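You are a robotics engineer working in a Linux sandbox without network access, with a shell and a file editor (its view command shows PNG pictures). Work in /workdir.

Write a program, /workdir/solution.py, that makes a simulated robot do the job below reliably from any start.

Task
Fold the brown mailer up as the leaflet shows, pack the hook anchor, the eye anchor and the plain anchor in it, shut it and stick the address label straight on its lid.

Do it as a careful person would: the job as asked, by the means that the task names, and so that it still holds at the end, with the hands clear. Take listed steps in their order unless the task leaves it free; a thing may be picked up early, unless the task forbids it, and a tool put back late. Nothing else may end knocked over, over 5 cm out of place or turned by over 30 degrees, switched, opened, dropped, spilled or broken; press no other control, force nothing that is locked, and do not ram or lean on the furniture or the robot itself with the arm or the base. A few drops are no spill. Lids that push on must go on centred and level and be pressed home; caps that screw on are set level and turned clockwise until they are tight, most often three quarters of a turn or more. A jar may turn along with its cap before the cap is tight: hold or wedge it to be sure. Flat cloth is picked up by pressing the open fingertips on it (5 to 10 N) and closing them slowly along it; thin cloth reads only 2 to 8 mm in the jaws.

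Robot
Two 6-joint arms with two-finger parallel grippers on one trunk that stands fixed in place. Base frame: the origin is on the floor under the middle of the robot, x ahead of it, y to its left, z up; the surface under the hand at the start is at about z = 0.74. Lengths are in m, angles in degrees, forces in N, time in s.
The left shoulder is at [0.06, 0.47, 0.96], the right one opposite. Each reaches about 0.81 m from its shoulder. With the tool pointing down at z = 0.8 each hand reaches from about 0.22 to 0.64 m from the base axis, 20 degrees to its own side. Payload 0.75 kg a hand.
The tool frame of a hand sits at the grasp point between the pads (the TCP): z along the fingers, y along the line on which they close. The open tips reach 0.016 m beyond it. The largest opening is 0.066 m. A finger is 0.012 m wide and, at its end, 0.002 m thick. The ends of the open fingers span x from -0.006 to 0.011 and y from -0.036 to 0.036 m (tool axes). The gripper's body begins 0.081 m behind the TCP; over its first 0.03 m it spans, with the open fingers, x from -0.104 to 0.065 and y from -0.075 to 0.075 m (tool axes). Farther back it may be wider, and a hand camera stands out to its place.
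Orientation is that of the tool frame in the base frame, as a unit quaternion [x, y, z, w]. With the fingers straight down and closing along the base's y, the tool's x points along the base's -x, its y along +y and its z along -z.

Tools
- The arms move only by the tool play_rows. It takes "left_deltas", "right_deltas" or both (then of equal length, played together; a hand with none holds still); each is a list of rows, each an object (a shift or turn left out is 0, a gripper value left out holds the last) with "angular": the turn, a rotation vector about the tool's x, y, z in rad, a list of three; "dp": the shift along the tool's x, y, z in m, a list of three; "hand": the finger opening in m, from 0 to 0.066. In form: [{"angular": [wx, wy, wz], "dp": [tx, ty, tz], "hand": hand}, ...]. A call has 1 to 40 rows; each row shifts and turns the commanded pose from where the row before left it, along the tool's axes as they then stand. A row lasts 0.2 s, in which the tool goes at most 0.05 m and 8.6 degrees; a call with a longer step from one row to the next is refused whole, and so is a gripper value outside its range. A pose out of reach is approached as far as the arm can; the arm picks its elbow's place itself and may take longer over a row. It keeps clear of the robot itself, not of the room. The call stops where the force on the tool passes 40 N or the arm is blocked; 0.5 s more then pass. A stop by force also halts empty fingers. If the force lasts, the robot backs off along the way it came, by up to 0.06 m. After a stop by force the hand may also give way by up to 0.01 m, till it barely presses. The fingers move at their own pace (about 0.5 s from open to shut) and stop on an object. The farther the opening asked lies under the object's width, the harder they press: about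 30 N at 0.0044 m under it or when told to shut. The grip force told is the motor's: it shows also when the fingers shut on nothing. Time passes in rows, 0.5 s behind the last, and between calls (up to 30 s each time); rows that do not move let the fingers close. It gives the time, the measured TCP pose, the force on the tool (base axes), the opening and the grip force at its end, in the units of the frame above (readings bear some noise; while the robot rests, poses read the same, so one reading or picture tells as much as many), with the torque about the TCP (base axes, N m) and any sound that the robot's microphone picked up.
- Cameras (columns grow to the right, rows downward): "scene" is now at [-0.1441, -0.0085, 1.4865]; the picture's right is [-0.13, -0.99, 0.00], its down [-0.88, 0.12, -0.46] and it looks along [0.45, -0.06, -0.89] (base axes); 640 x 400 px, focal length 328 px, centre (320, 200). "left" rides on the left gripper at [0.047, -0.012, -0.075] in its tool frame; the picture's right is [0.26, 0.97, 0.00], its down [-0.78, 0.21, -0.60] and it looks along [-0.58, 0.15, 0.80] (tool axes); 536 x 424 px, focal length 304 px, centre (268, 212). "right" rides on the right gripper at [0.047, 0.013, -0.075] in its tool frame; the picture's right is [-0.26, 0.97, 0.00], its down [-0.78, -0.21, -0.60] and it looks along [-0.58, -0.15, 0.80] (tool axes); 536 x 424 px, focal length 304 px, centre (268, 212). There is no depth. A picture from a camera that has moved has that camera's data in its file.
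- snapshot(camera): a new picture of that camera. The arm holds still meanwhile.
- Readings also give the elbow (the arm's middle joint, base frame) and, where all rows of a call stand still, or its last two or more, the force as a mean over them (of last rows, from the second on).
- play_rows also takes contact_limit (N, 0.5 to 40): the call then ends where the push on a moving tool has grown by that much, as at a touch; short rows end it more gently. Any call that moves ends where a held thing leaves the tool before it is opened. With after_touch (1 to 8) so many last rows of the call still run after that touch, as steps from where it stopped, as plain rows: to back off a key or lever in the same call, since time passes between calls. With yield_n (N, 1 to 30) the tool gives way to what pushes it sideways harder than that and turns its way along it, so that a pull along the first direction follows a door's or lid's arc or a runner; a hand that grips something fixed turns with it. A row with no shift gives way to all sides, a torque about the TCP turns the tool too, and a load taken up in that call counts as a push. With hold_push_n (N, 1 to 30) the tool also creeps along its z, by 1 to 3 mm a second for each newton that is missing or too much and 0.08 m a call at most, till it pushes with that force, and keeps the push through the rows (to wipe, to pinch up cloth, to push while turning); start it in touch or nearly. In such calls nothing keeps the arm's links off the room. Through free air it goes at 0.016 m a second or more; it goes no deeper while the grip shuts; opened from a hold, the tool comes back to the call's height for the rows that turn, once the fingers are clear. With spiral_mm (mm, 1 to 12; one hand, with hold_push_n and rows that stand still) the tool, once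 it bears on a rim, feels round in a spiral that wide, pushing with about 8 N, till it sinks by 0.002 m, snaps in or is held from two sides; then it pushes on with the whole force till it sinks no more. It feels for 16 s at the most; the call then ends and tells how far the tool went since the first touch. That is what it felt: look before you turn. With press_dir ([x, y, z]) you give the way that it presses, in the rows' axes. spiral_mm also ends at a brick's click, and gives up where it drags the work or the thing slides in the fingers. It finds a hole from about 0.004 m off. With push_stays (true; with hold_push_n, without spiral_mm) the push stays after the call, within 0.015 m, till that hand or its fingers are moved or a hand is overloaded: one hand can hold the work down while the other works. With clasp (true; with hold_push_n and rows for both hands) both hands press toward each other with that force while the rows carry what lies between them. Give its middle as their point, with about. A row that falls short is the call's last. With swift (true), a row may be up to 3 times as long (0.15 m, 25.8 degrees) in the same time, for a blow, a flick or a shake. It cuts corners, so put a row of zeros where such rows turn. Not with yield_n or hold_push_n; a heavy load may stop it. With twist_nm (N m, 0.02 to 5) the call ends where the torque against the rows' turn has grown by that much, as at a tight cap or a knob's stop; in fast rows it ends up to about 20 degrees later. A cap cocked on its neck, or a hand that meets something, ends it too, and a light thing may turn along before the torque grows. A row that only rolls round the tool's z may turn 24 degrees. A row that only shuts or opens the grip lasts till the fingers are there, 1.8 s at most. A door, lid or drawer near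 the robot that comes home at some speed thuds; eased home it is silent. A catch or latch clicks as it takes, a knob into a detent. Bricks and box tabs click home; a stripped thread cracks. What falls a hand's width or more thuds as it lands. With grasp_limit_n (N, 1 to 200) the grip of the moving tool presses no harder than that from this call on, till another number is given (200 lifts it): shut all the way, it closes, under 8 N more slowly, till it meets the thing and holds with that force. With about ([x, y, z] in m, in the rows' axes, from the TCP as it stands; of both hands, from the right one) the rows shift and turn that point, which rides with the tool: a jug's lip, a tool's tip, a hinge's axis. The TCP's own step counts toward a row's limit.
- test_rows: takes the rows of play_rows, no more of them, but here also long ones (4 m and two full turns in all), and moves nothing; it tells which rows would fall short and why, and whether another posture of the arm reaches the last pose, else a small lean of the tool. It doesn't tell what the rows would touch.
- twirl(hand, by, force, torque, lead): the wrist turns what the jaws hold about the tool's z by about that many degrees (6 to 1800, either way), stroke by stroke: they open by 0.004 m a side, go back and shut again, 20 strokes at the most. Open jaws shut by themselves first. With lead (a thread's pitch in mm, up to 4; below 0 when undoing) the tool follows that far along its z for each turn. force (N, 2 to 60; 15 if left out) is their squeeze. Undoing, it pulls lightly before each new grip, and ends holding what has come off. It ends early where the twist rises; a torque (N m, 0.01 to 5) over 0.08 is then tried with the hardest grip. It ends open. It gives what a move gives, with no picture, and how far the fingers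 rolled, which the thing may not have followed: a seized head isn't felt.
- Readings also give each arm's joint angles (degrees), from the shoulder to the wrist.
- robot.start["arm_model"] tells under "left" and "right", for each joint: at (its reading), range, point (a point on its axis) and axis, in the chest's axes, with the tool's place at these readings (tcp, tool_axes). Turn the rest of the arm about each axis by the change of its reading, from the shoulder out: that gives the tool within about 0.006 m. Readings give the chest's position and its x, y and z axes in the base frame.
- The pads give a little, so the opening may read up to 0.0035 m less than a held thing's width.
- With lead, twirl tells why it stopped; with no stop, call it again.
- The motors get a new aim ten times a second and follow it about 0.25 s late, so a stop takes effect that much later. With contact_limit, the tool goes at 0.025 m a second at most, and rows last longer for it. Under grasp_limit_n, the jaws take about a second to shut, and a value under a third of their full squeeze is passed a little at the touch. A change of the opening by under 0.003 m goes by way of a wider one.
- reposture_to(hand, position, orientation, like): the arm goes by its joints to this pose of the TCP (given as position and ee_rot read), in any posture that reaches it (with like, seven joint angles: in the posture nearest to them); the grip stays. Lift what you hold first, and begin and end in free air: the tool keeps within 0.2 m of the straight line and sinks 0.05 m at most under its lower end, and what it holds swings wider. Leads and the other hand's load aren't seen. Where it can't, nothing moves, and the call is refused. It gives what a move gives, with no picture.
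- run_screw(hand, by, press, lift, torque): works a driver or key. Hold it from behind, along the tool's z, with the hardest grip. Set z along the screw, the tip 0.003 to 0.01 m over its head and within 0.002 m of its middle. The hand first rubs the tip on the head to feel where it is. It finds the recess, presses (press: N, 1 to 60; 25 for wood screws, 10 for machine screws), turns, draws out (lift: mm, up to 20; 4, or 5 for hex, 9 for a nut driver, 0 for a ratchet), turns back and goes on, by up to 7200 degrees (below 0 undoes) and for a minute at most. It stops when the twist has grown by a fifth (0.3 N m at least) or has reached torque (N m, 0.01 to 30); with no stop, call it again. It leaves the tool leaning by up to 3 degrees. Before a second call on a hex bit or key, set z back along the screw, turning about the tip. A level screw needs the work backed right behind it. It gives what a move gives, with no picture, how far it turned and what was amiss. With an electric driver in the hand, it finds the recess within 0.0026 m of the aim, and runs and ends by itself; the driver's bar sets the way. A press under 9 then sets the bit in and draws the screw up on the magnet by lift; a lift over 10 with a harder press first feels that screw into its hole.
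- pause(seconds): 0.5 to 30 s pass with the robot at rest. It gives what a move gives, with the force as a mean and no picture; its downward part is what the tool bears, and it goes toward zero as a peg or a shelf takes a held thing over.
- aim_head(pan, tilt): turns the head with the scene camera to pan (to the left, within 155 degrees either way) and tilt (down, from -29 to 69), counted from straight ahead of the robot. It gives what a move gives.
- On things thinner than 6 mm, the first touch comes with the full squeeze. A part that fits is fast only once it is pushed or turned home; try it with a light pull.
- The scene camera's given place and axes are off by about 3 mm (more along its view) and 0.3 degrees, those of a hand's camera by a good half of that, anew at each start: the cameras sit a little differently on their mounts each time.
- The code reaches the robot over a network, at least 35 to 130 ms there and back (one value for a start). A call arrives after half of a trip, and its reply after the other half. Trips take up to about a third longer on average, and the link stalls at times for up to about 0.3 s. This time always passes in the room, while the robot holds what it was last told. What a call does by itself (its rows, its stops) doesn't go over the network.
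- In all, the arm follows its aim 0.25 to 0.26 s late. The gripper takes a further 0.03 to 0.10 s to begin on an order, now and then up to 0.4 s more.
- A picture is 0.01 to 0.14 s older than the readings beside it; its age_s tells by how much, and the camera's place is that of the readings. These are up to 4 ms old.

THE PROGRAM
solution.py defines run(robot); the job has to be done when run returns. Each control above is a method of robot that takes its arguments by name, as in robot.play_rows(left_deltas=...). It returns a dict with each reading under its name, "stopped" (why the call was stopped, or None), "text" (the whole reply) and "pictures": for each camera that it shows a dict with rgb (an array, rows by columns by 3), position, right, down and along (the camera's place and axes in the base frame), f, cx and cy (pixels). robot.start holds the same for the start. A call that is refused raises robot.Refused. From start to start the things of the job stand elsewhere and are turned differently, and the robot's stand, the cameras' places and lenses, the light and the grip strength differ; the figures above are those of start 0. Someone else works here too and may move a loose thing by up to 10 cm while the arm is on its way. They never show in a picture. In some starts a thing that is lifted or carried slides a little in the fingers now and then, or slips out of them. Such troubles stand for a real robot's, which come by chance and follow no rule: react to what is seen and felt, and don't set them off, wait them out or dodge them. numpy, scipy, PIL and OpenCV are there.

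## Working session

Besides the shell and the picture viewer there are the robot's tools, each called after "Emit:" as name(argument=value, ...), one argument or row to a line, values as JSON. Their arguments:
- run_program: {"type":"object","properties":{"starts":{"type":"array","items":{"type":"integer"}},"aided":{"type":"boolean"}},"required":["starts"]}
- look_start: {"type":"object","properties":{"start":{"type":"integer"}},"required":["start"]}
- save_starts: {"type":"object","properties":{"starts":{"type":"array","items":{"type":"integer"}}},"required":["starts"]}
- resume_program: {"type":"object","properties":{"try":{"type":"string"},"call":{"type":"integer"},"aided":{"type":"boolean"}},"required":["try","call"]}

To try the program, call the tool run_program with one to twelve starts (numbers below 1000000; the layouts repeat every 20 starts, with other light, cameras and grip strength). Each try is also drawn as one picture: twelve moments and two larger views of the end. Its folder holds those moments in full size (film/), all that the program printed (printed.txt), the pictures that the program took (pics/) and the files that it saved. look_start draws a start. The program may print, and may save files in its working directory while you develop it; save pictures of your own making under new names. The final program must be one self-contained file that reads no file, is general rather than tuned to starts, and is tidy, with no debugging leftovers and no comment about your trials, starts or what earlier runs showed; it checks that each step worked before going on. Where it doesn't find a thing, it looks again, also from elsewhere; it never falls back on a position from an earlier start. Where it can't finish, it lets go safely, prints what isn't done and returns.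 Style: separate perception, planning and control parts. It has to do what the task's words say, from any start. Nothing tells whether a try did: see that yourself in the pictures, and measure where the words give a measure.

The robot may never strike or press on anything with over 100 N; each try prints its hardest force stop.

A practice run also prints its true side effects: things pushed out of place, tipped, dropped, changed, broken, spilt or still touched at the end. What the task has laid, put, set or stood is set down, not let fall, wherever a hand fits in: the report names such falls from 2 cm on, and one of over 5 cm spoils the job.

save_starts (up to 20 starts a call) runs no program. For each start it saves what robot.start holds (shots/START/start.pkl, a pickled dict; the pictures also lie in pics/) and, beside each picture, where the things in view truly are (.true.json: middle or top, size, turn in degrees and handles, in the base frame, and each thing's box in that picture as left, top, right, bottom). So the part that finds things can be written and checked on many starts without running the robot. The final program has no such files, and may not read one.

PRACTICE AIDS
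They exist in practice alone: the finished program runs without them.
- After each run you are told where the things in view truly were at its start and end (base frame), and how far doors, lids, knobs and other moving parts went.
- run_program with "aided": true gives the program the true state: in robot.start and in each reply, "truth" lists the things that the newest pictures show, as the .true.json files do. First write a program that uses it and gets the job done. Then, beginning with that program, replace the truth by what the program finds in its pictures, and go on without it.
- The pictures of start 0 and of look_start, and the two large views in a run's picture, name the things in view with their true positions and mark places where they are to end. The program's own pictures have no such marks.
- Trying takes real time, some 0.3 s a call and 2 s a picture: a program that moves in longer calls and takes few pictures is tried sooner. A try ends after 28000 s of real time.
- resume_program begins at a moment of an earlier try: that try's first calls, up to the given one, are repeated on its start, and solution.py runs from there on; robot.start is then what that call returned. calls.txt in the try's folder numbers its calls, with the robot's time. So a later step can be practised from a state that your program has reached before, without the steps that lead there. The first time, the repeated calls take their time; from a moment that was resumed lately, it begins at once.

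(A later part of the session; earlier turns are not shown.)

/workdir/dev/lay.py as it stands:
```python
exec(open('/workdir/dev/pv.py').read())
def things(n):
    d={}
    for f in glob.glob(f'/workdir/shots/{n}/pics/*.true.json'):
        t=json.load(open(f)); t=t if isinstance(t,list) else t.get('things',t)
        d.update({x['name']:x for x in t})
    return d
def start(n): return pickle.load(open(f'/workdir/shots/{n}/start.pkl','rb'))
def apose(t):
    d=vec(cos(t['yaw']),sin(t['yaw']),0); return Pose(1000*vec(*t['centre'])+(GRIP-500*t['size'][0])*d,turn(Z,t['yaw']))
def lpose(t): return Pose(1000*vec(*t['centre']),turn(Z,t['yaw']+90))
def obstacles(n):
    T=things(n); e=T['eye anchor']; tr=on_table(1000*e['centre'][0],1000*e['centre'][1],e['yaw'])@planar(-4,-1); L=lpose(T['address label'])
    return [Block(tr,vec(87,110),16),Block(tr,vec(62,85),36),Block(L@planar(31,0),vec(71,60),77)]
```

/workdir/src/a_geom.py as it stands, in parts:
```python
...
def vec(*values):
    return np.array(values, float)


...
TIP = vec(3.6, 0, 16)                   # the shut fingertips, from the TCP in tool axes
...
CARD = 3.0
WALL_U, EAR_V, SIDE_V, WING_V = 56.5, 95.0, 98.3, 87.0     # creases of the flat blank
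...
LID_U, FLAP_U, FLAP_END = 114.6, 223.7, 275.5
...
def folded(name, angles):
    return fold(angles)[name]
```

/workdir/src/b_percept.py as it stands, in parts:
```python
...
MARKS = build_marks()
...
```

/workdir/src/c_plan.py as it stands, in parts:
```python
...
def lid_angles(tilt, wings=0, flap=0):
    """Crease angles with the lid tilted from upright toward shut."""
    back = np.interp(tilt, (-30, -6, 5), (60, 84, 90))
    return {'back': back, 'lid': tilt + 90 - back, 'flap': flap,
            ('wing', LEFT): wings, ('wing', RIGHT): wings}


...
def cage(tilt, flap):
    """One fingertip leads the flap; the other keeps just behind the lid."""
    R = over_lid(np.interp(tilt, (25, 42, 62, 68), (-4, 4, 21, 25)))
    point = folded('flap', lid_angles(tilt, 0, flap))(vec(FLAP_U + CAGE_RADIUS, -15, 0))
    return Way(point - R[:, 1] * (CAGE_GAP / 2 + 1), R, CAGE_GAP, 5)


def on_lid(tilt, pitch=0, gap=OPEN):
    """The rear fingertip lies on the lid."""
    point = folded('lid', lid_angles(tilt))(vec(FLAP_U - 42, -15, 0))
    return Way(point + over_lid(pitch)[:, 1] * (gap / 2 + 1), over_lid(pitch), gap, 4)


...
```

```bash
cd /workdir; for s in 433 434; do echo == $s; sed -n '/pack the hook/,/bend the wings/p' runs/070_start$s/printed.txt | cut -c1-170; done; cat src/b_things.py
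```

```text
== 433
## 241 pack the hook anchor t=721
245 search ok 0.84/75 err(1.7,-1.1,1.9,-0.5) at(387,-27,0) 1s
247 find_anchor 0.50 [ 398. -296.  756.] err(9.3,2.3,1.0,-3.9)
249 find_anchor 1.41 [ 397. -288.  761.] err(0.5,1.1,5.7,-0.1)
252   work pack:2299 r(-1,2,16) e(-1.1,2.5,1.0) F(1,-4,6) w12.8 box(-261,-10,90) tilt0
255 right ok 0.79/38 err(3.0,-3.8,1.8,0.4) at(387,-27,0) Lt86/91 Li94/88
257   work pack:2305 r(30,26,12) e(0.7,2.1,4.4) F(-4,-5,4) w12.8 box(-3,4,-0) tilt0
260 right ok 0.78/112 err(1.3,-0.9,1.8,-0.2) at(387,-27,0) Lt86/91
261 find_anchor 0.85 [419.  -7. 753.] err(2.6,1.0,-0.2,0.3)
   inside True True [35. -9. 13.] -83
## 262 pack the eye anchor t=768
266 search ok 0.85/75 err(1.9,-0.7,1.8,-0.4) at(387,-27,0) 1s
268 find_anchor 0.34 [ 530. -290.  756.] err(3.4,69.2,1.0,1.4)
270 find_anchor 0.53 [ 528. -287.  760.] err(-0.2,66.7,5.0,-0.1)
273   work pack:2299 r(3,1,13) e(3.3,1.1,-0.9) F(-3,4,5) w12.6 box(-259,-141,90) tilt0
276 right ok 0.68/46 err(2.6,-0.8,1.8,1.7) at(387,-27,0) Lt86/91 Li94/88
278   work pack:2305 r(-9,27,11) e(2.7,2.6,3.4) F(-8,-12,3) w12.6 box(-3,1,-2) tilt0
283 right ok 0.77/110 err(1.3,-0.9,1.8,-0.4) at(387,-27,0) Lt86/91
284 find_anchor 0.57 [383.   5. 753.] err(-292.2,-76.4,-2.2,1.1)
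   inside True False [  72. -292.   15.] -90
## 285 pack the plain anchor t=813
289 search ok 0.84/75 err(1.8,-0.8,1.8,-0.5) at(387,-27,0) 1s
291 find_anchor 0.56 [ 460. -327.  756.] err(333.4,66.9,4.0,171.9)
293 find_anchor 0.74 [ 462. -280.  756.] err(287.1,70.9,4.0,-3.6)
296   work pack:2299 r(-1,2,11) e(-0.9,1.9,0.9) F(-0,2,6) w21.8 box(-251,-82,92) tilt0
297   work pack:2299 r(9,3,8) e(3.0,2.6,-1.6) F(-5,9,0) w11.4 box(-251,-82,92) tilt0
300 right ok 0.74/40 err(2.5,-1.3,1.7,0.3) at(387,-27,0) Lt86/91 Li94/88
302   work pack:2305 r(11,42,15) e(3.2,2.9,6.8) F(-7,-11,8) w10.7 box(-2,1,-0) tilt0
Trying to pack the plain anchor: the anchor has slipped.
307 search ok 0.84/75 err(2.1,-0.9,1.7,-0.4) at(387,-27,0) 1s
309 right ok 0.78/112 err(1.6,-1.0,1.7,-0.4) at(387,-27,0) Lt86/91
310 find_anchor 0.89 [362.   1. 753.] err(-0.1,0.9,0.7,-1.2)
   inside True True [-24.  14.  12.] -84
## 311 bend the wings t=873
== 434
## 244 pack the hook anchor t=718
248 search ok 0.87/97 err(-3.6,0.9,1.0,-0.1) at(393,-26,0) Rt86/94 Ri94/86 1s
250 find_anchor 0.75 [ 344. -342.  756.] err(5.4,-1.7,1.0,-4.2)
252 find_anchor 1.41 [ 341. -334.  761.] err(-2.7,-5.0,5.6,0.4)
255   work pack:2299 r(4,1,14) e(3.8,0.5,-1.1) F(0,2,5) w12.9 box(-308,54,90) tilt0
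258 right ok 0.75/36 err(-1.1,-0.3,0.9,0.9) at(393,-26,0) Lt86/90 Rt86/94 Li94/89 Ri94/86
260   work pack:2305 r(29,26,10) e(0.3,1.9,2.2) F(-8,-13,4) w12.8 box(1,0,-1) tilt0
263 right ok 0.76/118 err(-3.3,1.5,0.9,0.4) at(392,-26,0) Lt86/90 Rt86/94 Ri94/86
264 find_anchor 0.71 [414.  -1. 752.] err(-1.1,-5.3,-1.1,0.6)
   inside True True [33. -6. 13.] -79
## 265 pack the eye anchor t=765
269 search ok 0.88/97 err(-3.6,0.7,0.9,-0.1) at(392,-26,0) Rt86/94 Ri94/86 1s
271 find_anchor 0.59 [ 410. -340.  756.] err(3.0,0.5,1.0,-2.6)
273 find_anchor 0.83 [ 408. -335.  760.] err(-2.2,-0.7,5.2,-0.3)
275   near pack:2299 r(5,-2,29) e(4.9,-2.1,1.1) F(-0,1,2) w36.1
276   work pack:2299 r(-2,-1,13) e(-2.4,-0.9,-1.4) F(1,1,4) w12.8 box(-309,-18,90) tilt0
279 right ok 0.70/57 err(-1.1,2.2,0.9,2.1) at(392,-26,0) Lt86/90 Rt86/94 Li94/89 Ri94/86
281   work pack:2305 r(-13,23,9) e(-0.8,-0.6,0.6) F(-10,-11,6) w12.8 box(1,-2,-2) tilt0
286 right ok 0.76/117 err(-2.9,1.8,0.9,0.2) at(392,-26,0) Lt86/90 Rt86/94 Ri94/86
287 find_anchor 0.88 [376.  -0. 752.] err(-4.7,-5.1,-2.1,0.4)
   inside True True [-12. -11.  14.] -91
## 288 pack the plain anchor t=810
292 search ok 0.88/97 err(-2.9,0.6,0.9,0.0) at(392,-26,0) Rt86/94 Ri94/86 1s
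294 find_anchor 0.66 [ 474. -336.  756.] err(0.4,-0.8,0.0,1.2)
296 find_anchor 0.82 [ 474. -333.  756.] err(-3.3,-0.8,0.0,-0.3)
299   work pack:2299 r(4,1,10) e(4.2,1.3,-0.2) F(2,-5,4) w19.4 box(-306,-84,90) tilt0
300   work pack:2299 r(9,0,9) e(2.9,0.1,-1.2) F(-3,6,-0) w21.9 box(-306,-84,90) tilt0
301   work pack:2299 r(-4,2,10) e(1.6,1.9,-0.3) F(4,-10,3) w21.9 box(-306,-84,90) tilt0
302   work pack:2299 r(2,1,9) e(2.5,1.4,-1.5) F(-4,7,0) w11.8 box(-306,-84,90) tilt0
305 right ok 0.79/47 err(-1.1,2.0,0.8,0.7) at(392,-26,0) Lt86/90 Rt86/94 Li94/89 Ri94/86
307   work pack:2305 r(9,39,8) e(1.2,0.2,-0.1) F(-8,-14,3) w10.9 box(1,-2,-1) tilt0
Trying to pack the plain anchor: the anchor has slipped.
312 search ok 0.90/95 err(-3.6,0.3,0.8,0.1) at(392,-26,0) Rt86/94 Ri94/86 1s
315 right ok 0.75/117 err(-3.4,0.8,0.8,-0.0) at(392,-26,0) Lt86/90 Rt86/94 Ri94/86
316 find_anchor 0.88 [395.  17. 752.] err(-1.8,-4.4,-0.2,0.7)
   inside True True [ 7. 27. 12.] -90
## 317 bend the wings t=866


# ======================================================================================
# Perception: the tray, the anchors and the label
# ======================================================================================

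class Colours:
    """How much each pixel looks like one material or another, with the wood as reference."""

    def __init__(self, view):
        warmth, green, light = view.against_wood()
        neutral = ramp(-warmth, 0.15, 0.35) * (1 - ramp(-warmth, 1.1, 1.3))
        self.orange = ramp(warmth, 0.25, 0.45) * ramp(-green, 0.02, 0.07)
        self.brass = ramp(green, -0.09, 0.1) * ramp(warmth, -0.3, -0.1) * ramp(light, -1.8, -1.4)
        self.silver = neutral * ramp(light, -0.85, -0.55)
        glare = ramp(view.rgb[..., 2], 215, 245)
        self.white = np.maximum(neutral * ramp(light, -0.15, 0.15), glare)
        self.dark = neutral * ramp(-light, 0.05, 0.25)


def block(x, y, x0, x1, half):
    return (x > x0) & (x < x1) & (np.abs(y) < half)


def bolt(x, y):
    """An anchor without ring, about the point where it is gripped; its head lies along x."""
    return block(x, y, -GRIP, 34, 7) | block(x, y, 34, 45, 10) | block(x, y, 45, 55, 5)


def ringed_bolt(x, y):
    return bolt(x, y) | (np.abs(np.hypot(x - 72, y) - 14.5) < 4)


def label(x, y):
    """The label about its middle; its free end on the feeder lies along -x."""
    return block(x, y, -40, 40, 27.5)


def feeder_top(x, y):
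    return block(x, y, -16, 102, 60)


# `contrast` is how clearly an anchor's metal shows, `lead` how far its grip lies ahead of
# where its shape seems to be, and `cradled` how it lies in the tray, from the rim's level.
Anchor = namedtuple('Anchor', 'name metal contrast shape lead length cradled')
TIP_UP = Pose(3.5 * Z, turn(V, 8))
ANCHORS = (Anchor('hook', 'brass', 0.5, ringed_bolt, 3, 116, TIP_UP),
           Anchor('eye', 'silver', 1, ringed_bolt, 0, 116, TIP_UP),
           Anchor('plain', 'silver', 1, bolt, 0, 80, WORLD))
GRIP = 26.0                 # from an anchor's tip to its grip, between the cradle's posts
ANCHOR_WIDTH = 11, 14.3     # what the jaws read on an anchor; with a post they read more
FEEDER_TOP, TRAY_RIM = 75.0, 16.0


def pattern(shape, step, ground=None):
    """Weights on a grid: 1 in all on a shape, -1 in all on its ground or else around it."""
    cells = np.arange(-round(120 / step), round(120 / step) + 1) * step
    x, y = np.meshgrid(cells, cells, indexing='ij')
    on = shape(x, y)
    distance = ndimage.distance_transform_edt(~on) * step
    off = ground(x, y) & ~on if ground else (distance > 0) & (distance < 7)
    weights = on / on.sum() - off / off.sum()
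    rows, columns = (np.flatnonzero(weights.any(axis)) for axis in (1, 0))
    return (weights[rows[0]:rows[-1] + 1, columns[0]:columns[-1] + 1].astype(np.float32),
            cells[[rows[0], columns[0]]])


def match(view, evidence, weights, around, reach, turns, step):
    """The best fit of a pattern in the plane of `around`, and its score."""
    weights, corner = weights
    slack, best = int(reach / step), (-np.inf, around)
    cells = [corner[k] + step * np.arange(-slack, weights.shape[k] + slack) for k in (0, 1)]
    grid = np.stack(np.meshgrid(*cells, [0], indexing='ij'), -1)[:, :, 0]
    for angle in turns:
        frame = around @ planar(0, 0, angle)
        image = view.sample(evidence, view.project(frame(grid)), 0)
        _, score, _, (j, i) = cv2.minMaxLoc(cv2.matchTemplate(image, weights, cv2.TM_CCORR))
        if score > best[0]:
            best = score, Pose(frame(step * vec(i - slack, j - slack, 0)), frame.R)
    return best


def spot(view, evidence, shape, around, reach, spin, ground=None):
    """Finds a flat shape within `reach` mm and `spin` degrees of a pose: (score, pose)."""
    _, rough = match(view, evidence, pattern(shape, 3, ground), around, reach,
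                     np.arange(-spin, spin + 1, 6), 3)
    return match(view, evidence, pattern(shape, 0.75, ground), rough, 5, np.arange(-6, 6.1, 0.75), 0.75)


def find_tray(view):
    """The block that the tray takes up."""
    orange = cv2.morphologyEx((Colours(view).orange > 0.5).astype(np.uint8), cv2.MORPH_CLOSE,
                              np.ones((5, 5)))
    outlines, _ = cv2.findContours(orange, cv2.RETR_EXTERNAL, cv2.CHAIN_APPROX_SIMPLE)
    if not outlines:
        return None
    corners = view.cast(max(outlines, key=cv2.contourArea)[:, 0], TABLE + 12)[:, :2]
    middle, size, yaw = cv2.minAreaRect(corners.astype(np.float32))
    if min(size) < 140 or max(size) > 280:
        return None
    return Block(on_table(*middle, yaw), vec(*size) / 2, TRAY_RIM)


def find_feeder(view):
    """The pose of the label on its feeder, which faces the robot."""
    colours = Colours(view)
    score, pose = spot(view, colours.white - colours.dark, label, on_table(420, 0, 0, FEEDER_TOP),
                       450, 84, feeder_top)
    return pose if score > 1.2 else None


def find_anchor(view, anchor, around, reach, shun=()):
    """How sure an anchor is, and its pose: on the level of `around`, not in a shunned block."""
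    evidence = getattr(Colours(view), anchor.metal)
    width = int(42 * view.f / np.linalg.norm(around.p - view.pose.p))
    evidence = cv2.morphologyEx(evidence, cv2.MORPH_TOPHAT, np.ones((width, width)))
    points = view.plane(around.p[2])
    allowed = np.linalg.norm(points - around.p, axis=2) < reach + 92
    for place in shun:
        allowed &= place.distance(points) > 0
    score, pose = spot(view, evidence * allowed, anchor.shape, around, reach, 180)
    return score / anchor.contrast, spot(view, evidence, bolt, pose, 3, 6)[1] @ planar(anchor.lead, 0)


def find_label(view, plane, reach, spin):
    """The label's pose in the plane of a pose, and near it; None if it is not there."""
    score, pose = spot(view, Colours(view).white, label, plane, reach, spin)
    return pose if score > 0.45 else None
```

```bash
cd /workdir; for d in runs/070_start*; do echo == $d; sed -n '/shut the lid/,/stick the label/p' $d/printed.txt | grep -E "work|hover|Trying" | cut -c1-190; done
```

```text
== runs/070_start420
345   hover shut_lid:2407 l(-17,93,151) e(-1.7,0.4,-0.9) F(-8,6,0) w65.8 F=86 B=86 Lid=-1 T=62
348   work shut_lid:2407 l(-13,95,62) e(2.5,2.9,0.1) F(-4,0,15) w0.0 F=86 T=62 box(-2,3,1) tilt0
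349   hover shut_lid:2409 r(43,-150,225) e(-6.8,0.4,0.0) F(-9,-5,-2) w65.8 F=86 B=86 Lid=-1 T=62
352   work shut_lid:2409 r(-13,-11,98) e(0.2,4.4,3.4) F(4,5,4) w50.8 F=86 Lid=44 T=116 box(-4,5,1) tilt0
353   hover shut_lid:2409 r(-13,-11,98) e(0.2,4.5,3.2) F(4,9,3) w50.8 F=86 B=86~ Lid=44 T=116
355   work shut_lid:2409 r(-19,-13,85) e(-1.6,2.3,0.8) F(1,4,4) w50.0 F=86 Lid=56 T=116 box(-4,5,1) tilt0
356   work shut_lid:2409 r(-21,-13,79) e(1.2,2.0,3.5) F(1,1,6) w50.7 F=86 Lid=60 T=115 box(-4,5,1) tilt0
357   work shut_lid:2409 r(-27,-12,85) e(5.9,2.7,6.4) F(-5,-6,4) w53.8 F=86 Lid=62 T=98 box(-4,5,1) tilt0
358   work shut_lid:2412 r(-38,-15,65) e(6.2,0.3,3.7) F(-2,-1,9) w66.1 F=86 Lid=83 T=51 box(-4,5,1) tilt0
362   hover shut_lid:2416 r(-19,-193,153) e(1.4,-3.2,2.8) F(7,3,-2) w65.9 F=86~ B=91~ Lid=50 T=56
Trying to shut the lid: the lid sprang back.
374   hover shut_lid:2407 l(-16,94,150) e(-0.5,1.3,-1.4) F(-7,6,1) w66.1 F=86 B=91 Lid=50 T=56
377   work shut_lid:2407 l(-14,97,61) e(1.4,4.9,-0.5) F(1,-2,14) w0.0 F=86 T=56 box(-3,3,0) tilt0
378   hover shut_lid:2409 r(49,-150,223) e(-1.4,0.5,-1.7) F(-9,-6,-3) w65.9 F=86 B=91 Lid=50 T=56
381   work shut_lid:2409 r(-23,-11,93) e(-8.9,4.4,-1.4) F(3,8,-1) w51.0 F=86 Lid=63 T=106 box(-3,5,0) tilt0
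382   hover shut_lid:2409 r(-13,-17,94) e(0.6,-2.3,-1.1) F(1,5,-3) w50.8 F=86 B=91~ Lid=63 T=100
383   work shut_lid:2409 r(-15,-16,84) e(3.1,-1.4,0.1) F(5,7,-2) w50.8 F=86 Lid=69 T=100 box(8,6,6) tilt0
384   work shut_lid:2409 r(-17,-14,80) e(5.6,0.8,4.4) F(1,-0,4) w50.7 F=86 Lid=71 T=99 box(8,6,6) tilt0
385   work shut_lid:2409 r(-22,-17,83) e(10.8,-1.9,4.4) F(-6,-8,1) w50.4 F=86 Lid=71 T=99 box(8,6,6) tilt0
386   work shut_lid:2412 r(-37,-22,58) e(7.6,-7.4,-3.5) F(-3,-4,3) w66.0 F=86 Lid=91 T=88 box(8,7,6) tilt0
390   hover shut_lid:2416 r(-14,-194,153) e(6.2,-4.5,2.6) F(7,5,-2) w66.0 F=86 B=91 Lid=91 T=88
== runs/070_start421
365   hover shut_lid:2407 l(-14,91,149) e(1.2,-1.9,-2.1) F(-8,7,1) w65.7 F=86 B=86 Lid=-1 T=61
368   work shut_lid:2407 l(-17,97,61) e(-1.6,4.1,-0.4) F(3,-5,9) w0.0 F=86 T=61 box(5,2,0) tilt1
369   hover shut_lid:2409 r(50,-152,226) e(-0.1,-2.5,1.1) F(-8,-6,-3) w66.2 F=86 B=86 Lid=-1 T=61
372   work shut_lid:2409 r(-16,-10,98) e(-2.2,5.3,2.9) F(4,8,2) w50.1 F=86 Lid=53 T=110 box(6,2,-0) tilt0
373   hover shut_lid:2409 r(-16,-10,96) e(-1.9,4.6,1.5) F(5,11,1) w50.3 F=86 B=86~ Lid=53 T=111
374   work shut_lid:2409 r(-19,-12,87) e(-1.3,3.2,2.6) F(5,10,-0) w50.1 F=86 Lid=60 T=112 box(6,2,-0) tilt0
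375   work shut_lid:2409 r(-23,-14,78) e(-0.8,0.7,2.5) F(0,3,6) w50.4 F=86 Lid=68 T=109 box(6,2,-0) tilt0
377   work shut_lid:2409 r(-31,-16,78) e(1.9,-1.2,0.2) F(2,-1,4) w50.1 F=86 Lid=74 T=97 box(6,2,-0) tilt0
378   work shut_lid:2412 r(-41,-19,59) e(3.5,-3.6,-2.5) F(0,-1,7) w66.2 F=86 Lid=94 T=86 box(6,2,-0) tilt0
382   hover shut_lid:2416 r(-23,-193,150) e(-3.0,-2.5,0.3) F(7,5,-1) w65.6 F=86~ B=89~ Lid=93 T=86~
== runs/070_start422
395   hover shut_lid:2407 l(-15,89,153) e(-0.5,-3.3,1.2) F(-7,5,0) w66.0 F=86 B=85 Lid=-1 T=62
398   work shut_lid:2407 l(-12,97,62) e(2.6,4.8,0.3) F(2,-4,12) w0.1 F=86 T=62 box(2,-0,0) tilt1
399   hover shut_lid:2409 r(46,-151,224) e(-3.5,-1.3,-0.6) F(-9,-6,-2) w66.0 F=86 B=85 Lid=-1 T=62
402   work shut_lid:2409 r(-13,-10,99) e(0.7,4.9,4.4) F(4,6,3) w50.5 F=86 Lid=46 T=116 box(3,0,-0) tilt0
403   hover shut_lid:2409 r(-14,-10,98) e(-0.3,4.8,3.0) F(4,11,2) w50.6 F=86 B=85~ Lid=47 T=116
404   work shut_lid:2409 r(-18,-11,88) e(-0.3,4.1,3.5) F(4,9,2) w50.6 F=86 Lid=56 T=116 box(3,0,-0) tilt0
405   work shut_lid:2409 r(-23,-11,77) e(-0.3,3.6,1.1) F(1,4,6) w50.6 F=86 Lid=66 T=112 box(3,0,-0) tilt0
408   work shut_lid:2409 r(-29,-14,83) e(3.9,1.5,4.4) F(8,9,-0) w50.6 F=86 Lid=68 T=100 box(3,0,-0) tilt0
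409   work shut_lid:2412 r(-42,-17,60) e(3.0,-1.6,-1.5) F(2,4,8) w66.1 F=86 Lid=92 T=88 box(3,0,-0) tilt0
413   hover shut_lid:2416 r(-22,-192,148) e(-2.5,-2.2,-1.9) F(4,5,-2) w66.1 F=86~ B=91~ Lid=91 T=88~
== runs/070_start424
369   hover shut_lid:2407 l(-19,93,152) e(-3.8,0.2,0.3) F(-6,6,2) w65.8 F=85 B=85 Lid=-1 T=61
372   work shut_lid:2407 l(-18,91,62) e(-3.4,-1.8,0.3) F(-2,-2,13) w0.1 F=85 T=61 box(4,-1,1) tilt0
373   hover shut_lid:2409 r(47,-151,224) e(-3.2,-0.9,-0.9) F(-9,-6,-3) w65.9 F=85 B=85 Lid=-1 T=61
376   work shut_lid:2409 r(-15,-10,100) e(-0.9,5.1,5.3) F(4,6,2) w51.0 F=85 Lid=50 T=111 box(3,4,0) tilt0
377   hover shut_lid:2409 r(-15,-10,99) e(-1.2,5.1,4.4) F(3,9,3) w51.2 F=85 B=85~ Lid=51 T=111
378   work shut_lid:2409 r(-20,-10,87) e(-1.9,4.7,3.0) F(3,9,3) w51.4 F=85 Lid=60 T=111 box(3,4,0) tilt0
379   work shut_lid:2409 r(-24,-11,76) e(-1.4,3.6,0.4) F(2,4,6) w51.6 F=85 Lid=70 T=107 box(3,4,0) tilt0
381   work shut_lid:2409 r(-28,-14,80) e(4.4,0.8,1.9) F(3,4,-3) w50.2 F=85 Lid=73 T=96 box(3,4,0) tilt0
382   work shut_lid:2412 r(-43,-19,59) e(1.6,-3.8,-1.6) F(2,1,5) w65.8 F=85 Lid=94 T=85 box(3,4,-1) tilt0
386   hover shut_lid:2416 r(-23,-192,148) e(-3.1,-2.1,-2.1) F(6,5,-2) w65.8 F=85~ B=88~ Lid=94 T=85
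== runs/070_start426
340   hover shut_lid:2407 l(-20,94,153) e(-5.2,1.1,1.8) F(-8,6,1) w65.5 F=86 B=86 Lid=-1 T=62
343   work shut_lid:2407 l(-16,92,62) e(-1.3,-0.3,0.4) F(-2,-2,12) w0.1 F=86 T=62 box(6,1,1) tilt0
344   hover shut_lid:2409 r(47,-153,224) e(-3.3,-3.2,-0.9) F(-7,-6,-3) w65.9 F=86 B=86 Lid=-1 T=62
347   work shut_lid:2409 r(-17,-13,101) e(-3.3,2.0,6.4) F(4,8,2) w50.1 F=86 Lid=45 T=113 box(5,0,-0) tilt0
348   hover shut_lid:2409 r(-16,-13,98) e(-2.0,2.3,2.9) F(-9,-9,5) w50.5 F=86 B=86~ Lid=46 T=116
349   work shut_lid:2409 r(-19,-13,87) e(-1.6,2.4,2.4) F(-0,4,6) w50.9 F=86 Lid=54 T=116 box(5,0,-0) tilt0
350   work shut_lid:2409 r(-24,-13,76) e(-1.2,1.9,0.3) F(-0,2,7) w50.5 F=86 Lid=64 T=114 box(5,0,-0) tilt0
351   work shut_lid:2409 r(-28,-13,80) e(4.5,2.4,1.5) F(-6,-5,5) w50.8 F=86 Lid=68 T=102 box(5,0,-0) tilt0
352   work shut_lid:2412 r(-38,-18,58) e(6.6,-3.4,-2.7) F(1,2,8) w66.0 F=86 Lid=91 T=88 box(5,0,1) tilt0
356   hover shut_lid:2416 r(-19,-197,147) e(1.0,-6.7,-3.2) F(5,4,-3) w65.9 F=86~ B=91~ Lid=91 T=88~
== runs/070_start427
350   hover shut_lid:2407 l(-19,94,152) e(-4.4,1.7,0.2) F(-7,5,1) w65.9 F=86 B=85 Lid=-1 T=61
353   work shut_lid:2407 l(-16,94,62) e(-0.7,1.7,0.3) F(-2,-1,11) w0.3 F=86 T=61 box(8,-2,0) tilt0
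354   hover shut_lid:2409 r(47,-152,224) e(-2.7,-1.6,-1.3) F(-9,-6,-3) w65.7 F=86 B=85 Lid=-1 T=61
357   work shut_lid:2409 r(-14,-11,102) e(0.1,4.1,7.3) F(4,5,4) w48.6 F=86 Lid=43 T=116 box(8,-1,0) tilt0
358   hover shut_lid:2409 r(-15,-12,93) e(-1.0,2.9,-1.4) F(-2,2,6) w49.3 F=86 B=85~ Lid=50 T=119
359   work shut_lid:2409 r(-16,-16,85) e(1.8,-0.5,0.5) F(6,9,-2) w50.0 F=86 Lid=55 T=121 box(8,-0,0) tilt0
360   work shut_lid:2409 r(-20,-15,75) e(2.4,-0.5,-0.6) F(2,1,5) w51.1 F=86 Lid=64 T=117 box(8,-0,0) tilt0
361   work shut_lid:2409 r(-26,-16,81) e(6.4,-0.6,2.4) F(-5,-6,4) w51.5 F=86 Lid=67 T=102 box(8,-0,0) tilt0
362   work shut_lid:2412 r(-40,-22,59) e(4.9,-7.1,-2.2) F(-1,-2,7) w65.9 F=85 Lid=91 T=88 box(8,-0,0) tilt0
366   hover shut_lid:2416 r(-20,-193,148) e(0.1,-3.0,-1.8) F(6,6,-2) w65.9 F=85~ B=91~ Lid=91 T=88~
== runs/070_start428
351   hover shut_lid:2407 l(-17,93,153) e(-2.3,0.4,1.7) F(-6,5,-0) w65.9 F=86 B=84 Lid=-2 T=61
354   work shut_lid:2407 l(-17,93,62) e(-2.5,0.5,1.0) F(-4,1,16) w0.1 F=86 T=61 box(-2,4,1) tilt0
355   hover shut_lid:2409 r(46,-151,223) e(-4.5,-0.7,-1.9) F(-10,-5,-2) w65.6 F=86 B=84 Lid=-2 T=61
358   work shut_lid:2409 r(-13,-10,102) e(0.3,5.1,6.8) F(4,4,4) w50.8 F=86 Lid=42 T=116 box(-3,4,1) tilt0
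359   hover shut_lid:2409 r(-14,-10,98) e(-0.7,5.2,3.3) F(-7,-3,9) w51.6 F=86 B=84~ Lid=44 T=116
360   work shut_lid:2409 r(-19,-10,88) e(-1.4,5.1,3.8) F(3,7,4) w50.9 F=86 Lid=53 T=116 box(-3,4,1) tilt0
361   work shut_lid:2409 r(-24,-10,76) e(-1.6,4.6,0.9) F(-0,3,7) w50.9 F=86 Lid=64 T=113 box(-3,4,1) tilt0
362   work shut_lid:2409 r(-28,-12,81) e(4.6,3.4,2.9) F(-5,-3,4) w50.5 F=86 Lid=67 T=101 box(-3,4,1) tilt0
363   work shut_lid:2412 r(-39,-20,58) e(5.6,-4.7,-3.0) F(-1,-0,8) w66.2 F=86 Lid=91 T=88 box(-3,4,1) tilt0
367   hover shut_lid:2416 r(-20,-195,145) e(0.1,-4.8,-4.8) F(7,4,-3) w66.2 F=86~ B=91~ Lid=91 T=88~
== runs/070_start429
357   hover shut_lid:2407 l(-19,90,151) e(-3.9,-2.4,-0.8) F(-6,5,2) w65.7 F=84 B=84 Lid=-1 T=61
360   work shut_lid:2407 l(-13,101,58) e(1.8,8.7,-3.1) F(-2,1,11) w0.0 F=84 T=61 box(9,2,1) tilt0
361   hover shut_lid:2409 r(46,-149,223) e(-4.3,0.7,-2.3) F(-8,-5,-3) w66.2 F=84 B=84 Lid=-1 T=61
364   work shut_lid:2409 r(-12,-11,100) e(1.4,3.5,5.0) F(5,6,2) w50.6 F=84 Lid=40 T=115 box(10,2,0) tilt0
365   hover shut_lid:2409 r(-13,-12,98) e(0.3,3.1,3.3) F(5,8,3) w51.1 F=84 B=84~ Lid=41 T=115
366   work shut_lid:2409 r(-20,-12,86) e(-1.9,2.7,1.5) F(3,7,2) w51.2 F=84 Lid=52 T=113 box(10,2,0) tilt0
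367   work shut_lid:2409 r(-24,-13,75) e(-1.6,2.4,-0.1) F(-0,1,7) w51.5 F=84 Lid=61 T=110 box(10,2,0) tilt0
368   work shut_lid:2409 r(-28,-13,81) e(4.2,2.2,2.8) F(-5,-3,4) w50.4 F=84 Lid=63 T=98 box(9,1,0) tilt0
369   work shut_lid:2412 r(-42,-17,61) e(3.1,-1.9,-0.1) F(1,3,10) w66.0 F=84 Lid=84 T=45 box(8,0,0) tilt0
373   hover shut_lid:2416 r(-21,-194,146) e(-0.8,-3.7,-4.2) F(7,6,-3) w65.5 F=84~ B=91~ Lid=51 T=54
Trying to shut the lid: the lid sprang back.
383   hover shut_lid:2407 l(-16,95,153) e(-1.3,2.2,1.2) F(-8,6,0) w65.7 F=84 B=91 Lid=51 T=54
386   work shut_lid:2407 l(-15,95,62) e(0.3,2.4,0.4) F(-3,-2,13) w0.1 F=84 T=54 box(9,1,-0) tilt1
387   hover shut_lid:2409 r(50,-152,223) e(0.4,-2.0,-2.2) F(-9,-6,-1) w65.5 F=84 B=91 Lid=51 T=54
390   work shut_lid:2409 r(-25,-11,95) e(-11.1,4.2,0.1) F(2,6,2) w51.3 F=84 Lid=63 T=92 box(9,1,-0) tilt0
391   hover shut_lid:2409 r(-16,-13,96) e(-2.6,2.0,1.3) F(-3,2,1) w50.9 F=84 B=90 Lid=64 T=90
392   work shut_lid:2409 r(-19,-11,88) e(-1.4,4.2,3.9) F(-1,4,5) w50.9 F=84 Lid=66 T=90 box(17,3,5) tilt0
393   work shut_lid:2409 r(-23,-8,82) e(-0.7,7.0,7.0) F(-3,0,12) w50.5 F=84 Lid=67 T=89 box(17,3,5) tilt0
394   work shut_lid:2409 r(-22,-17,79) e(10.7,-2.3,0.6) F(-7,-8,2) w50.1 F=84 Lid=71 T=80 box(17,3,5) tilt0
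395   work shut_lid:2412 r(-32,-21,62) e(12.3,-5.6,0.4) F(-2,-2,10) w65.7 F=84 Lid=87 T=38 box(17,3,5) tilt0
399   hover shut_lid:2416 r(-12,-198,149) e(8.0,-7.7,-1.4) F(6,5,-3) w65.7 F=84~ B=89 Lid=47 T=53
Trying to shut the lid: the lid sprang back.
409   hover shut_lid:2407 l(-13,94,151) e(1.9,1.1,-1.0) F(-6,7,0) w66.2 F=84 B=89 Lid=47 T=53
412   work shut_lid:2407 l(-12,95,63) e(3.0,3.0,1.1) F(-1,-3,12) w0.1 F=84 T=53 box(8,-0,1) tilt0
413   hover shut_lid:2409 r(50,-151,224) e(0.1,-1.3,-0.6) F(-10,-4,-3) w65.7 F=84 B=89 Lid=47 T=53
416   work shut_lid:2409 r(-21,-11,91) e(-7.0,4.3,-3.7) F(5,7,-2) w50.4 F=84 Lid=63 T=105 box(8,1,-0) tilt0
417   hover shut_lid:2409 r(-19,-11,92) e(-5.7,4.3,-2.3) F(2,10,-2) w50.7 F=84 B=89~ Lid=62 T=106
418   work shut_lid:2409 r(-13,-17,85) e(4.2,-2.5,1.3) F(6,6,-3) w50.1 F=84 Lid=68 T=95 box(20,2,7) tilt0
419   work shut_lid:2409 r(-16,-18,78) e(6.2,-2.7,2.9) F(6,6,-3) w50.0 F=84 Lid=70 T=95 box(20,2,7) tilt0
420   work shut_lid:2409 r(-21,-21,82) e(11.8,-5.5,3.9) F(-8,-6,1) w49.8 F=84 Lid=70 T=95 box(20,2,7) tilt0
421   work shut_lid:2412 r(-34,-25,59) e(10.7,-10.0,-2.4) F(0,1,5) w65.7 F=84 Lid=90 T=88 box(20,2,7) tilt0
425   hover shut_lid:2416 r(-14,-199,153) e(5.9,-8.6,2.5) F(8,4,-2) w65.7 F=84 B=88 Lid=91 T=87
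== runs/070_start430
379   hover shut_lid:2407 l(-18,93,150) e(-2.7,0.6,-1.4) F(-6,6,0) w65.9 F=87 B=85 Lid=-1 T=60
382   work shut_lid:2407 l(-16,93,62) e(-1.0,0.7,0.4) F(-1,-3,13) w0.0 F=87 T=60 box(-1,4,0) tilt1
383   hover shut_lid:2409 r(46,-151,223) e(-4.5,-1.4,-1.7) F(-9,-6,-3) w66.2 F=87 B=85 Lid=-1 T=60
386   work shut_lid:2409 r(-14,-12,102) e(-0.6,3.2,6.7) F(4,5,3) w50.5 F=87 Lid=44 T=115 box(-2,4,0) tilt0
387   hover shut_lid:2409 r(-15,-12,97) e(-0.9,3.0,2.4) F(0,2,8) w50.8 F=87 B=85~ Lid=46 T=116
388   work shut_lid:2409 r(-19,-12,87) e(-1.3,2.5,2.9) F(5,9,3) w50.8 F=87 Lid=54 T=116 box(-2,4,0) tilt0
389   work shut_lid:2409 r(-24,-13,75) e(-1.4,2.0,-0.1) F(2,4,7) w51.1 F=87 Lid=65 T=113 box(-2,4,0) tilt0
391   work shut_lid:2409 r(-29,-15,79) e(3.4,-0.1,0.5) F(4,4,4) w50.3 F=87 Lid=69 T=101 box(-2,4,0) tilt0
392   work shut_lid:2412 r(-42,-19,58) e(2.9,-4.3,-3.1) F(-0,-1,6) w66.0 F=87 Lid=91 T=88 box(-2,5,0) tilt0
396   hover shut_lid:2416 r(-23,-192,149) e(-2.6,-1.5,-0.6) F(7,5,-1) w66.0 F=87~ B=91~ Lid=91 T=88~
== runs/070_start433
346   hover shut_lid:2407 l(-16,93,149) e(-0.6,0.3,-2.1) F(-7,6,1) w66.0 F=86 B=86 Lid=-1 T=61
349   work shut_lid:2407 l(-16,92,62) e(-0.6,-0.1,0.5) F(0,-4,13) w0.0 F=86 T=61 box(-1,1,1) tilt0
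350   hover shut_lid:2409 r(46,-149,222) e(-4.5,0.7,-3.3) F(-10,-7,-4) w65.8 F=86 B=86 Lid=-1 T=61
353   work shut_lid:2409 r(-13,-10,101) e(0.7,4.8,6.4) F(5,7,2) w50.3 F=86 Lid=43 T=114 box(-0,2,-0) tilt0
354   hover shut_lid:2409 r(-13,-10,98) e(0.3,4.5,3.5) F(-3,1,8) w50.6 F=86 B=86~ Lid=45 T=116
355   work shut_lid:2409 r(-19,-11,86) e(-1.3,3.8,1.9) F(6,12,1) w50.8 F=86 Lid=55 T=114 box(-0,2,-0) tilt0
356   work shut_lid:2409 r(-23,-12,76) e(-0.8,2.9,0.4) F(3,5,6) w51.1 F=86 Lid=64 T=111 box(-0,2,-0) tilt0
358   work shut_lid:2409 r(-31,-17,81) e(1.9,-1.8,2.6) F(-7,-7,-0) w49.8 F=86 Lid=68 T=100 box(-0,2,-0) tilt0
359   work shut_lid:2412 r(-43,-22,60) e(1.6,-6.7,-1.6) F(1,1,4) w66.0 F=86 Lid=90 T=90 box(-0,3,-0) tilt0
363   hover shut_lid:2416 r(-23,-192,149) e(-3.2,-1.9,-1.0) F(5,5,-2) w65.8 F=86~ B=91~ Lid=91 T=88
== runs/070_start434
352   hover shut_lid:2407 l(-17,94,151) e(-1.8,1.4,-0.3) F(-6,7,1) w65.7 F=86 B=86 Lid=-1 T=61
355   work shut_lid:2407 l(-16,94,63) e(-1.2,1.3,1.4) F(-4,3,15) w0.1 F=86 T=61 box(4,-1,0) tilt0
356   hover shut_lid:2409 r(46,-150,221) e(-4.5,-0.3,-3.5) F(-9,-5,-2) w65.8 F=86 B=86 Lid=-1 T=61
359   work shut_lid:2409 r(-15,-13,98) e(-1.1,2.0,3.2) F(5,6,2) w50.4 F=86 Lid=48 T=113 box(5,-1,-0) tilt0
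360   hover shut_lid:2409 r(-14,-13,96) e(-0.7,1.8,1.4) F(-2,2,6) w50.4 F=86 B=86~ Lid=49 T=115
361   work shut_lid:2409 r(-17,-13,86) e(0.2,1.5,1.8) F(4,7,2) w50.9 F=86 Lid=56 T=115 box(5,-1,-0) tilt0
362   work shut_lid:2409 r(-20,-14,78) e(2.2,0.8,2.6) F(1,3,6) w50.7 F=86 Lid=63 T=113 box(5,-1,-0) tilt0
364   work shut_lid:2409 r(-27,-15,81) e(5.6,0.3,3.3) F(4,-0,5) w49.9 F=86 Lid=68 T=101 box(5,-1,-0) tilt0
365   work shut_lid:2412 r(-42,-18,59) e(2.7,-3.4,-2.3) F(-2,-3,6) w66.1 F=86 Lid=91 T=88 box(5,-1,-0) tilt0
369   hover shut_lid:2416 r(-23,-193,148) e(-2.8,-2.7,-2.2) F(8,6,-3) w66.0 F=86~ B=91~ Lid=91 T=88~
== runs/070_start436
335   hover shut_lid:2407 l(-17,92,152) e(-2.3,-0.3,0.1) F(-8,6,1) w65.7 F=86 B=84 Lid=-1 T=62
338   work shut_lid:2407 l(-14,95,62) e(0.6,2.5,0.2) F(-4,1,13) w0.0 F=86 T=62 box(4,-5,-1) tilt0
339   hover shut_lid:2409 r(45,-150,223) e(-5.1,0.5,-1.7) F(-9,-8,-3) w65.9 F=86 B=84 Lid=-1 T=62
342   work shut_lid:2409 r(-15,-13,100) e(-1.0,1.5,5.7) F(5,8,2) w50.8 F=86 Lid=44 T=114 box(6,-5,-1) tilt0
343   hover shut_lid:2409 r(-14,-13,97) e(0.0,1.9,2.2) F(-10,-10,7) w51.1 F=86 B=84~ Lid=46 T=116
344   work shut_lid:2409 r(-18,-13,86) e(-0.5,1.6,2.0) F(5,8,2) w50.8 F=86 Lid=55 T=116 box(6,-5,-1) tilt0
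345   work shut_lid:2409 r(-22,-14,77) e(0.4,1.0,1.1) F(2,2,7) w51.2 F=86 Lid=63 T=114 box(6,-5,-1) tilt0
347   work shut_lid:2409 r(-29,-15,79) e(3.5,0.4,0.4) F(3,5,4) w50.3 F=86 Lid=70 T=100 box(6,-5,-1) tilt0
348   work shut_lid:2412 r(-42,-20,58) e(2.8,-5.0,-2.9) F(-2,-5,7) w66.0 F=86 Lid=91 T=88 box(6,-5,-1) tilt0
352   hover shut_lid:2416 r(-23,-192,148) e(-2.6,-2.4,-1.5) F(6,7,-2) w65.8 F=86~ B=91~ Lid=91 T=88~
```

```bash
cd /workdir; cat > /tmp/g1.py <<'E'
import sys; sys.path.insert(0,'/workdir')
import numpy as np; np.set_printoptions(precision=1,suppress=True)
src=''.join(open(f'src/{n}.py').read() for n in 'a_geom b_percept b_things b_watch c_plan'.split())
exec(src)
print(WALL_U,LID_U,FLAP_U,CARD,TIP)
for n in ('front','flap','lid'): print(n,[(a,b) for a,b,_ in MARKS[n]])
for tilt,fl in ((54,117),(58,117),(60,115),(62,117),(62,98),(64,113),(68,112),(68,100),(72,108),(75,104)):
    P=folded('flap',lid_angles(tilt,0,fl)); w=cage(tilt,fl)
    print(tilt,fl,'crease',P(vec(FLAP_U,0,0)),'r36',P(vec(FLAP_U+36,0,0)),'r45',P(vec(FLAP_U+45,0,0)),'r55',P(vec(FLAP_U+55,0,0)),'mid',w.p,'front tip',w.p+w.R[:,1]*25,'rear',w.p-w.R[:,1]*25)
w=on_lid(72,8,50); print(w.p,w.p+w.R[:,1]*25,w.p-w.R[:,1]*25)
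for t in (76,82,90): w=on_lid(t); print(w.p,w.p+w.R[:,1]*33,w.p-w.R[:,1]*33)
print(folded('front',{'front':86})(vec(-WALL_U-55,0,0)))
E
python3 /tmp/g1.py; for r in 066 067 068 069 070; do for d in runs/${r}_start*; do echo -n "$d: "; grep -E "work (pack|pick)" $d/printed.txt | grep -oE " w[0-9.]+" | tr -d '\n'; echo; done; done
```

```text
56.5 114.6 223.7 3.0 [ 3.6  0.  16. ]
front [(array([-104. ,   -0.1,    1.5]), array([-107. ,   -7.5,    1.5])), (array([-107. ,   -7.5,    1.5]), array([-114.6,  -10.5,    1.5])), (array([-114.6,  -10.5,    1.5]), array([-114.6,  -95. ,    1.5])), (array([-56.5, -95. ,   1.5]), array([-56.5,  95. ,   1.5])), (array([-114.6,   95. ,    1.5]), array([-114.6,   10.5,    1.5])), (array([-114.6,   10.5,    1.5]), array([-107. ,    7.5,    1.5])), (array([-107. ,    7.5,    1.5]), array([-104. ,    0.1,    1.5])), (array([-104. ,    0.1,    1.5]), array([-104. ,   -0.1,    1.5]))]
flap [(array([223.7, -82. ,   1.5]), array([253.5, -82. ,   1.5])), (array([253.5, -82. ,   1.5]), array([262. , -80.3,   1.5])), (array([262. , -80.3,   1.5]), array([269. , -75.5,   1.5])), (array([269. , -75.5,   1.5]), array([273.8, -68.5,   1.5])), (array([273.8, -68.5,   1.5]), array([275.5, -60. ,   1.5])), (array([275.5, -60. ,   1.5]), array([275.5,  60. ,   1.5])), (array([275.5,  60. ,   1.5]), array([273.8,  68.5,   1.5])), (array([273.8,  68.5,   1.5]), array([269. ,  75.5,   1.5])), (array([269. ,  75.5,   1.5]), array([262. ,  80.3,   1.5])), (array([262. ,  80.3,   1.5]), array([253.5,  82. ,   1.5])), (array([253.5,  82. ,   1.5]), array([223.7,  82. ,   1.5])), (array([223.7,  82. ,   1.5]), array([223.7, -82. ,   1.5]))]
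lid [(array([114.6,  87. ,   1.5]), array([114.6, -87. ,   1.5]))]
54 117 crease [-33.2   0.  124. ] r36 [-38.9   0.   88.4] r45 [-40.3   0.   79.5] r55 [-41.8   0.   69.6] mid [-13.7 -15.   94.8] front tip [-37.9 -15.   88.7] rear [ 10.6 -15.  100.9]
58 117 crease [-37.5   0.  117.5] r36 [-40.7   0.   81.7] r45 [-41.4   0.   72.7] r55 [-42.3   0.   62.8] mid [-15.9 -15.   89.5] front tip [-39.7 -15.   82. ] rear [  8.  -15.   97.1]
60 115 crease [-39.5   0.  114.3] r36 [-42.6   0.   78.4] r45 [-43.4   0.   69.5] r55 [-44.3   0.   59.5] mid [-18.1 -15.   87. ] front tip [-41.7 -15.   78.7] rear [  5.5 -15.   95.3]
62 117 crease [-41.3   0.  110.8] r36 [-42.    0.   74.9] r45 [-42.1   0.   65.9] r55 [-42.3   0.   55.9] mid [-17.7 -15.   84.2] front tip [-41.  -15.   75.2] rear [  5.7 -15.   93.1]
62 98 crease [-41.2   0.  111.3] r36 [-53.6   0.   77.5] r45 [-56.6   0.   69. ] r55 [-60.1   0.   59.6] mid [-29.3 -15.   86.8] front tip [-52.6 -15.   77.9] rear [ -5.9 -15.   95.8]
64 113 crease [-43.1   0.  107.5] r36 [-44.9   0.   71.6] r45 [-45.4   0.   62.6] r55 [-45.9   0.   52.6] mid [-20.9 -15.   81.4] front tip [-44.  -15.   71.9] rear [  2.2 -15.   90.9]
68 112 crease [-46.2   0.  100.5] r36 [-46.2   0.   64.5] r45 [-46.2   0.   55.5] r55 [-46.2   0.   45.5] mid [-22.6 -15.   75.5] front tip [-45.2 -15.   64.9] rear [  0.1 -15.   86. ]
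68 100 crease [-46.1   0.  100.8] r36 [-53.6   0.   65.6] r45 [-55.5   0.   56.8] r55 [-57.6   0.   47. ] mid [-30.  -15.   76.6] front tip [-52.7 -15.   66. ] rear [ -7.4 -15.   87.1]
72 108 crease [-48.8   0.   93.3] r36 [-48.8   0.   57.3] r45 [-48.8   0.   48.3] r55 [-48.8   0.   38.3] mid [-25.2 -15.   68.3] front tip [-47.9 -15.   57.7] rear [ -2.5 -15.   78.9]
75 104 crease [-50.4   0.   87.9] r36 [-51.    0.   51.9] r45 [-51.2   0.   42.9] r55 [-51.3   0.   32.9] mid [-27.4 -15.   62.9] front tip [-50.1 -15.   52.3] rear [ -4.8 -15.   73.4]
[-32.6 -15.   78.1] [-57.4 -15.   74.7] [ -7.8 -15.   81.6]
[-42.2 -15.   77.3] [-75.2 -15.   77.3] [ -9.2 -15.   77.3]
[-43.7 -15.   70.4] [-76.7 -15.   70.4] [-10.7 -15.   70.4]
[-44.6 -15.   61.1] [-77.6 -15.   61.1] [-11.6 -15.   61.1]
[-61.8   0.   56.3]
runs/066_start*: 
runs/067_start*: 
runs/068_start1: 
runs/069_start200:  w12.7 w12.7 w13.1 w13.1 w12.9 w12.9
runs/069_start203:  w12.9 w13.0 w12.9 w12.9 w12.8 w12.8
runs/069_start213: 
runs/069_start214:  w12.8 w12.9 w13.2 w13.1 w21.6 w11.0 w22.0 w22.0 w12.3 w12.2
runs/069_start218:  w13.0 w12.9 w13.1 w13.1 w12.6 w12.6
runs/069_start401:  w12.8 w12.7 w13.1 w13.1 w12.8 w12.8
runs/069_start405:  w13.0 w13.0 w20.2 w13.0 w13.0 w13.2 w13.2 w13.1 w13.1
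runs/069_start406:  w12.9 w12.8 w13.0 w13.0 w12.7 w12.7
runs/069_start410: 
runs/069_start411:  w12.9 w12.8 w13.0 w13.0 w20.2 w21.6 w20.8 w12.6 w12.6
runs/069_start412:  w13.0 w12.9 w13.0 w13.0 w12.6 w12.7
runs/069_start415:  w13.2 w13.3 w12.8 w12.8 w12.8 w12.6
runs/070_start420:  w12.9 w12.8 w12.9 w12.9 w12.9 w12.9
runs/070_start421:  w12.8 w12.8 w8.2 w13.1 w13.1 w12.7 w12.7
runs/070_start422:  w12.8 w12.7 w8.5 w12.6 w12.6 w12.6 w12.6
runs/070_start424:  w13.1 w13.1 w13.2 w13.2 w13.1 w13.0
runs/070_start426:  w12.8 w12.8 w12.9 w12.9 w12.7 w12.7
runs/070_start427:  w13.0 w13.0 w8.7 w8.7 w13.0 w13.0 w12.9 w12.9
runs/070_start428:  w12.9 w12.9 w12.8 w12.8 w12.8 w12.8
runs/070_start429:  w13.0 w13.0 w12.7 w12.7 w13.0 w13.0
runs/070_start430:  w12.9 w12.9 w13.0 w13.0 w12.7 w12.7
runs/070_start433:  w12.8 w12.8 w12.6 w12.6 w21.8 w11.4 w10.7
runs/070_start434:  w12.9 w12.8 w12.8 w12.8 w19.4 w21.9 w21.9 w11.8 w10.9
runs/070_start436:  w15.5 w20.4 w12.9 w12.9 w13.0 w13.0 w12.9 w12.9grep: runs/066_start*/printed.txt: No such file or directory
grep: runs/067_start*/printed.txt: No such file or directory
```

```bash
cd /workdir; cat dev/rv.py; ls runs/070_start433/f*.pkl; for r in 066 067 068 069 070; do for d in runs/${r}_start*; do echo -n "$d: "; grep -E "find_anchor" $d/printed.txt | awk '{printf "%s ", $3}'; echo; done; done
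```

```text
# tools for looking at a run of the Job
exec(open('/workdir/dev/lay.py').read()); [exec(open(f'/workdir/src/{f}.py').read(),globals()) for f in ('b_watch','d_hands','e_job')]
_z=open('/workdir/src/z_dev.py').read(); exec(_z[_z.index('SH='):_z.index('def plain')])
def rdir(run): return glob.glob(f'/workdir/runs/{run}*')[0]
def ld(run,name): return unpack(pickle.load(open(f'{rdir(run)}/{name}.pkl','rb')))
def toview(d,wood=(0.4,0)): return View({**d['pic'],'rgb':cv2.imdecode(d['pic']['rgb'],-1)},wood)
def getlook(run,n):
    d=ld(run,f'v{n}'); B=Belief(); B.__dict__.update(d['belief']); return toview(d),B,d
runs/070_start433/f247.pkl
runs/070_start433/f249.pkl
runs/070_start433/f261.pkl
runs/070_start433/f268.pkl
runs/070_start433/f270.pkl
runs/070_start433/f284.pkl
runs/070_start433/f291.pkl
runs/070_start433/f293.pkl
runs/070_start433/f310.pkl
runs/070_start433/f373.pkl
runs/070_start433/f380.pkl
runs/070_start433/f391.pkl
runs/070_start433/f398.pkl
runs/070_start433/f415.pkl
runs/066_start*: 
runs/067_start*: 
runs/068_start1: 
runs/069_start200: 0.72 1.42 0.63 0.62 0.83 0.87 0.67 0.82 0.86 
runs/069_start203: 0.60 1.48 0.71 0.45 0.82 0.87 0.44 0.79 0.85 
runs/069_start213: 
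runs/069_start214: 0.84 1.45 0.70 0.55 0.83 0.85 0.65 0.86 0.69 0.81 0.83 
runs/069_start218: 0.72 1.52 0.91 0.58 0.82 0.86 0.63 0.81 0.82 
runs/069_start401: 0.72 1.46 0.76 0.51 0.80 0.85 0.62 0.77 0.83 
runs/069_start405: 0.79 1.46 0.68 0.72 0.88 0.01 0.72 0.89 0.88 0.78 0.91 0.87 
runs/069_start406: 0.67 1.47 0.67 0.56 0.82 0.87 0.64 0.82 0.86 
runs/069_start410: 
runs/069_start411: 0.71 1.42 0.74 0.51 0.82 0.87 0.55 0.79 0.83 
runs/069_start412: 0.70 1.50 0.71 0.57 0.83 0.87 0.65 0.83 0.86 
runs/069_start415: 0.73 1.53 0.71 0.53 0.83 0.87 0.60 0.81 0.85 
runs/070_start420: 0.88 1.51 0.76 0.61 0.84 0.87 0.68 0.83 0.84 
runs/070_start421: 0.61 1.42 0.66 0.52 0.81 0.86 0.57 0.79 0.87 
runs/070_start422: 0.67 1.47 0.75 0.43 0.82 0.87 0.66 0.83 0.81 
runs/070_start424: 0.73 1.40 0.68 0.55 0.82 0.86 0.66 0.80 0.85 
runs/070_start426: 0.70 1.44 0.88 0.57 0.82 0.88 0.59 0.78 0.83 
runs/070_start427: 0.65 1.51 0.70 0.52 0.83 0.87 0.56 0.83 0.80 
runs/070_start428: 0.69 1.48 0.77 0.49 0.82 0.87 0.61 0.81 0.86 
runs/070_start429: 0.75 1.51 0.69 0.51 0.85 0.87 0.51 0.84 0.85 
runs/070_start430: 0.69 1.49 0.67 0.52 0.83 0.86 0.67 0.82 0.84 
runs/070_start433: 0.50 1.41 0.85 0.34 0.53 0.57 0.56 0.74 0.89 
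runs/070_start434: 0.75 1.41 0.71 0.59 0.83 0.88 0.66 0.82 0.88 
runs/070_start436: 0.51 1.32 0.72 0.61 0.84 0.86 0.65 0.86 0.83 grep: runs/066_start*/printed.txt: No such file or directory
grep: runs/067_start*/printed.txt: No such file or directory
```

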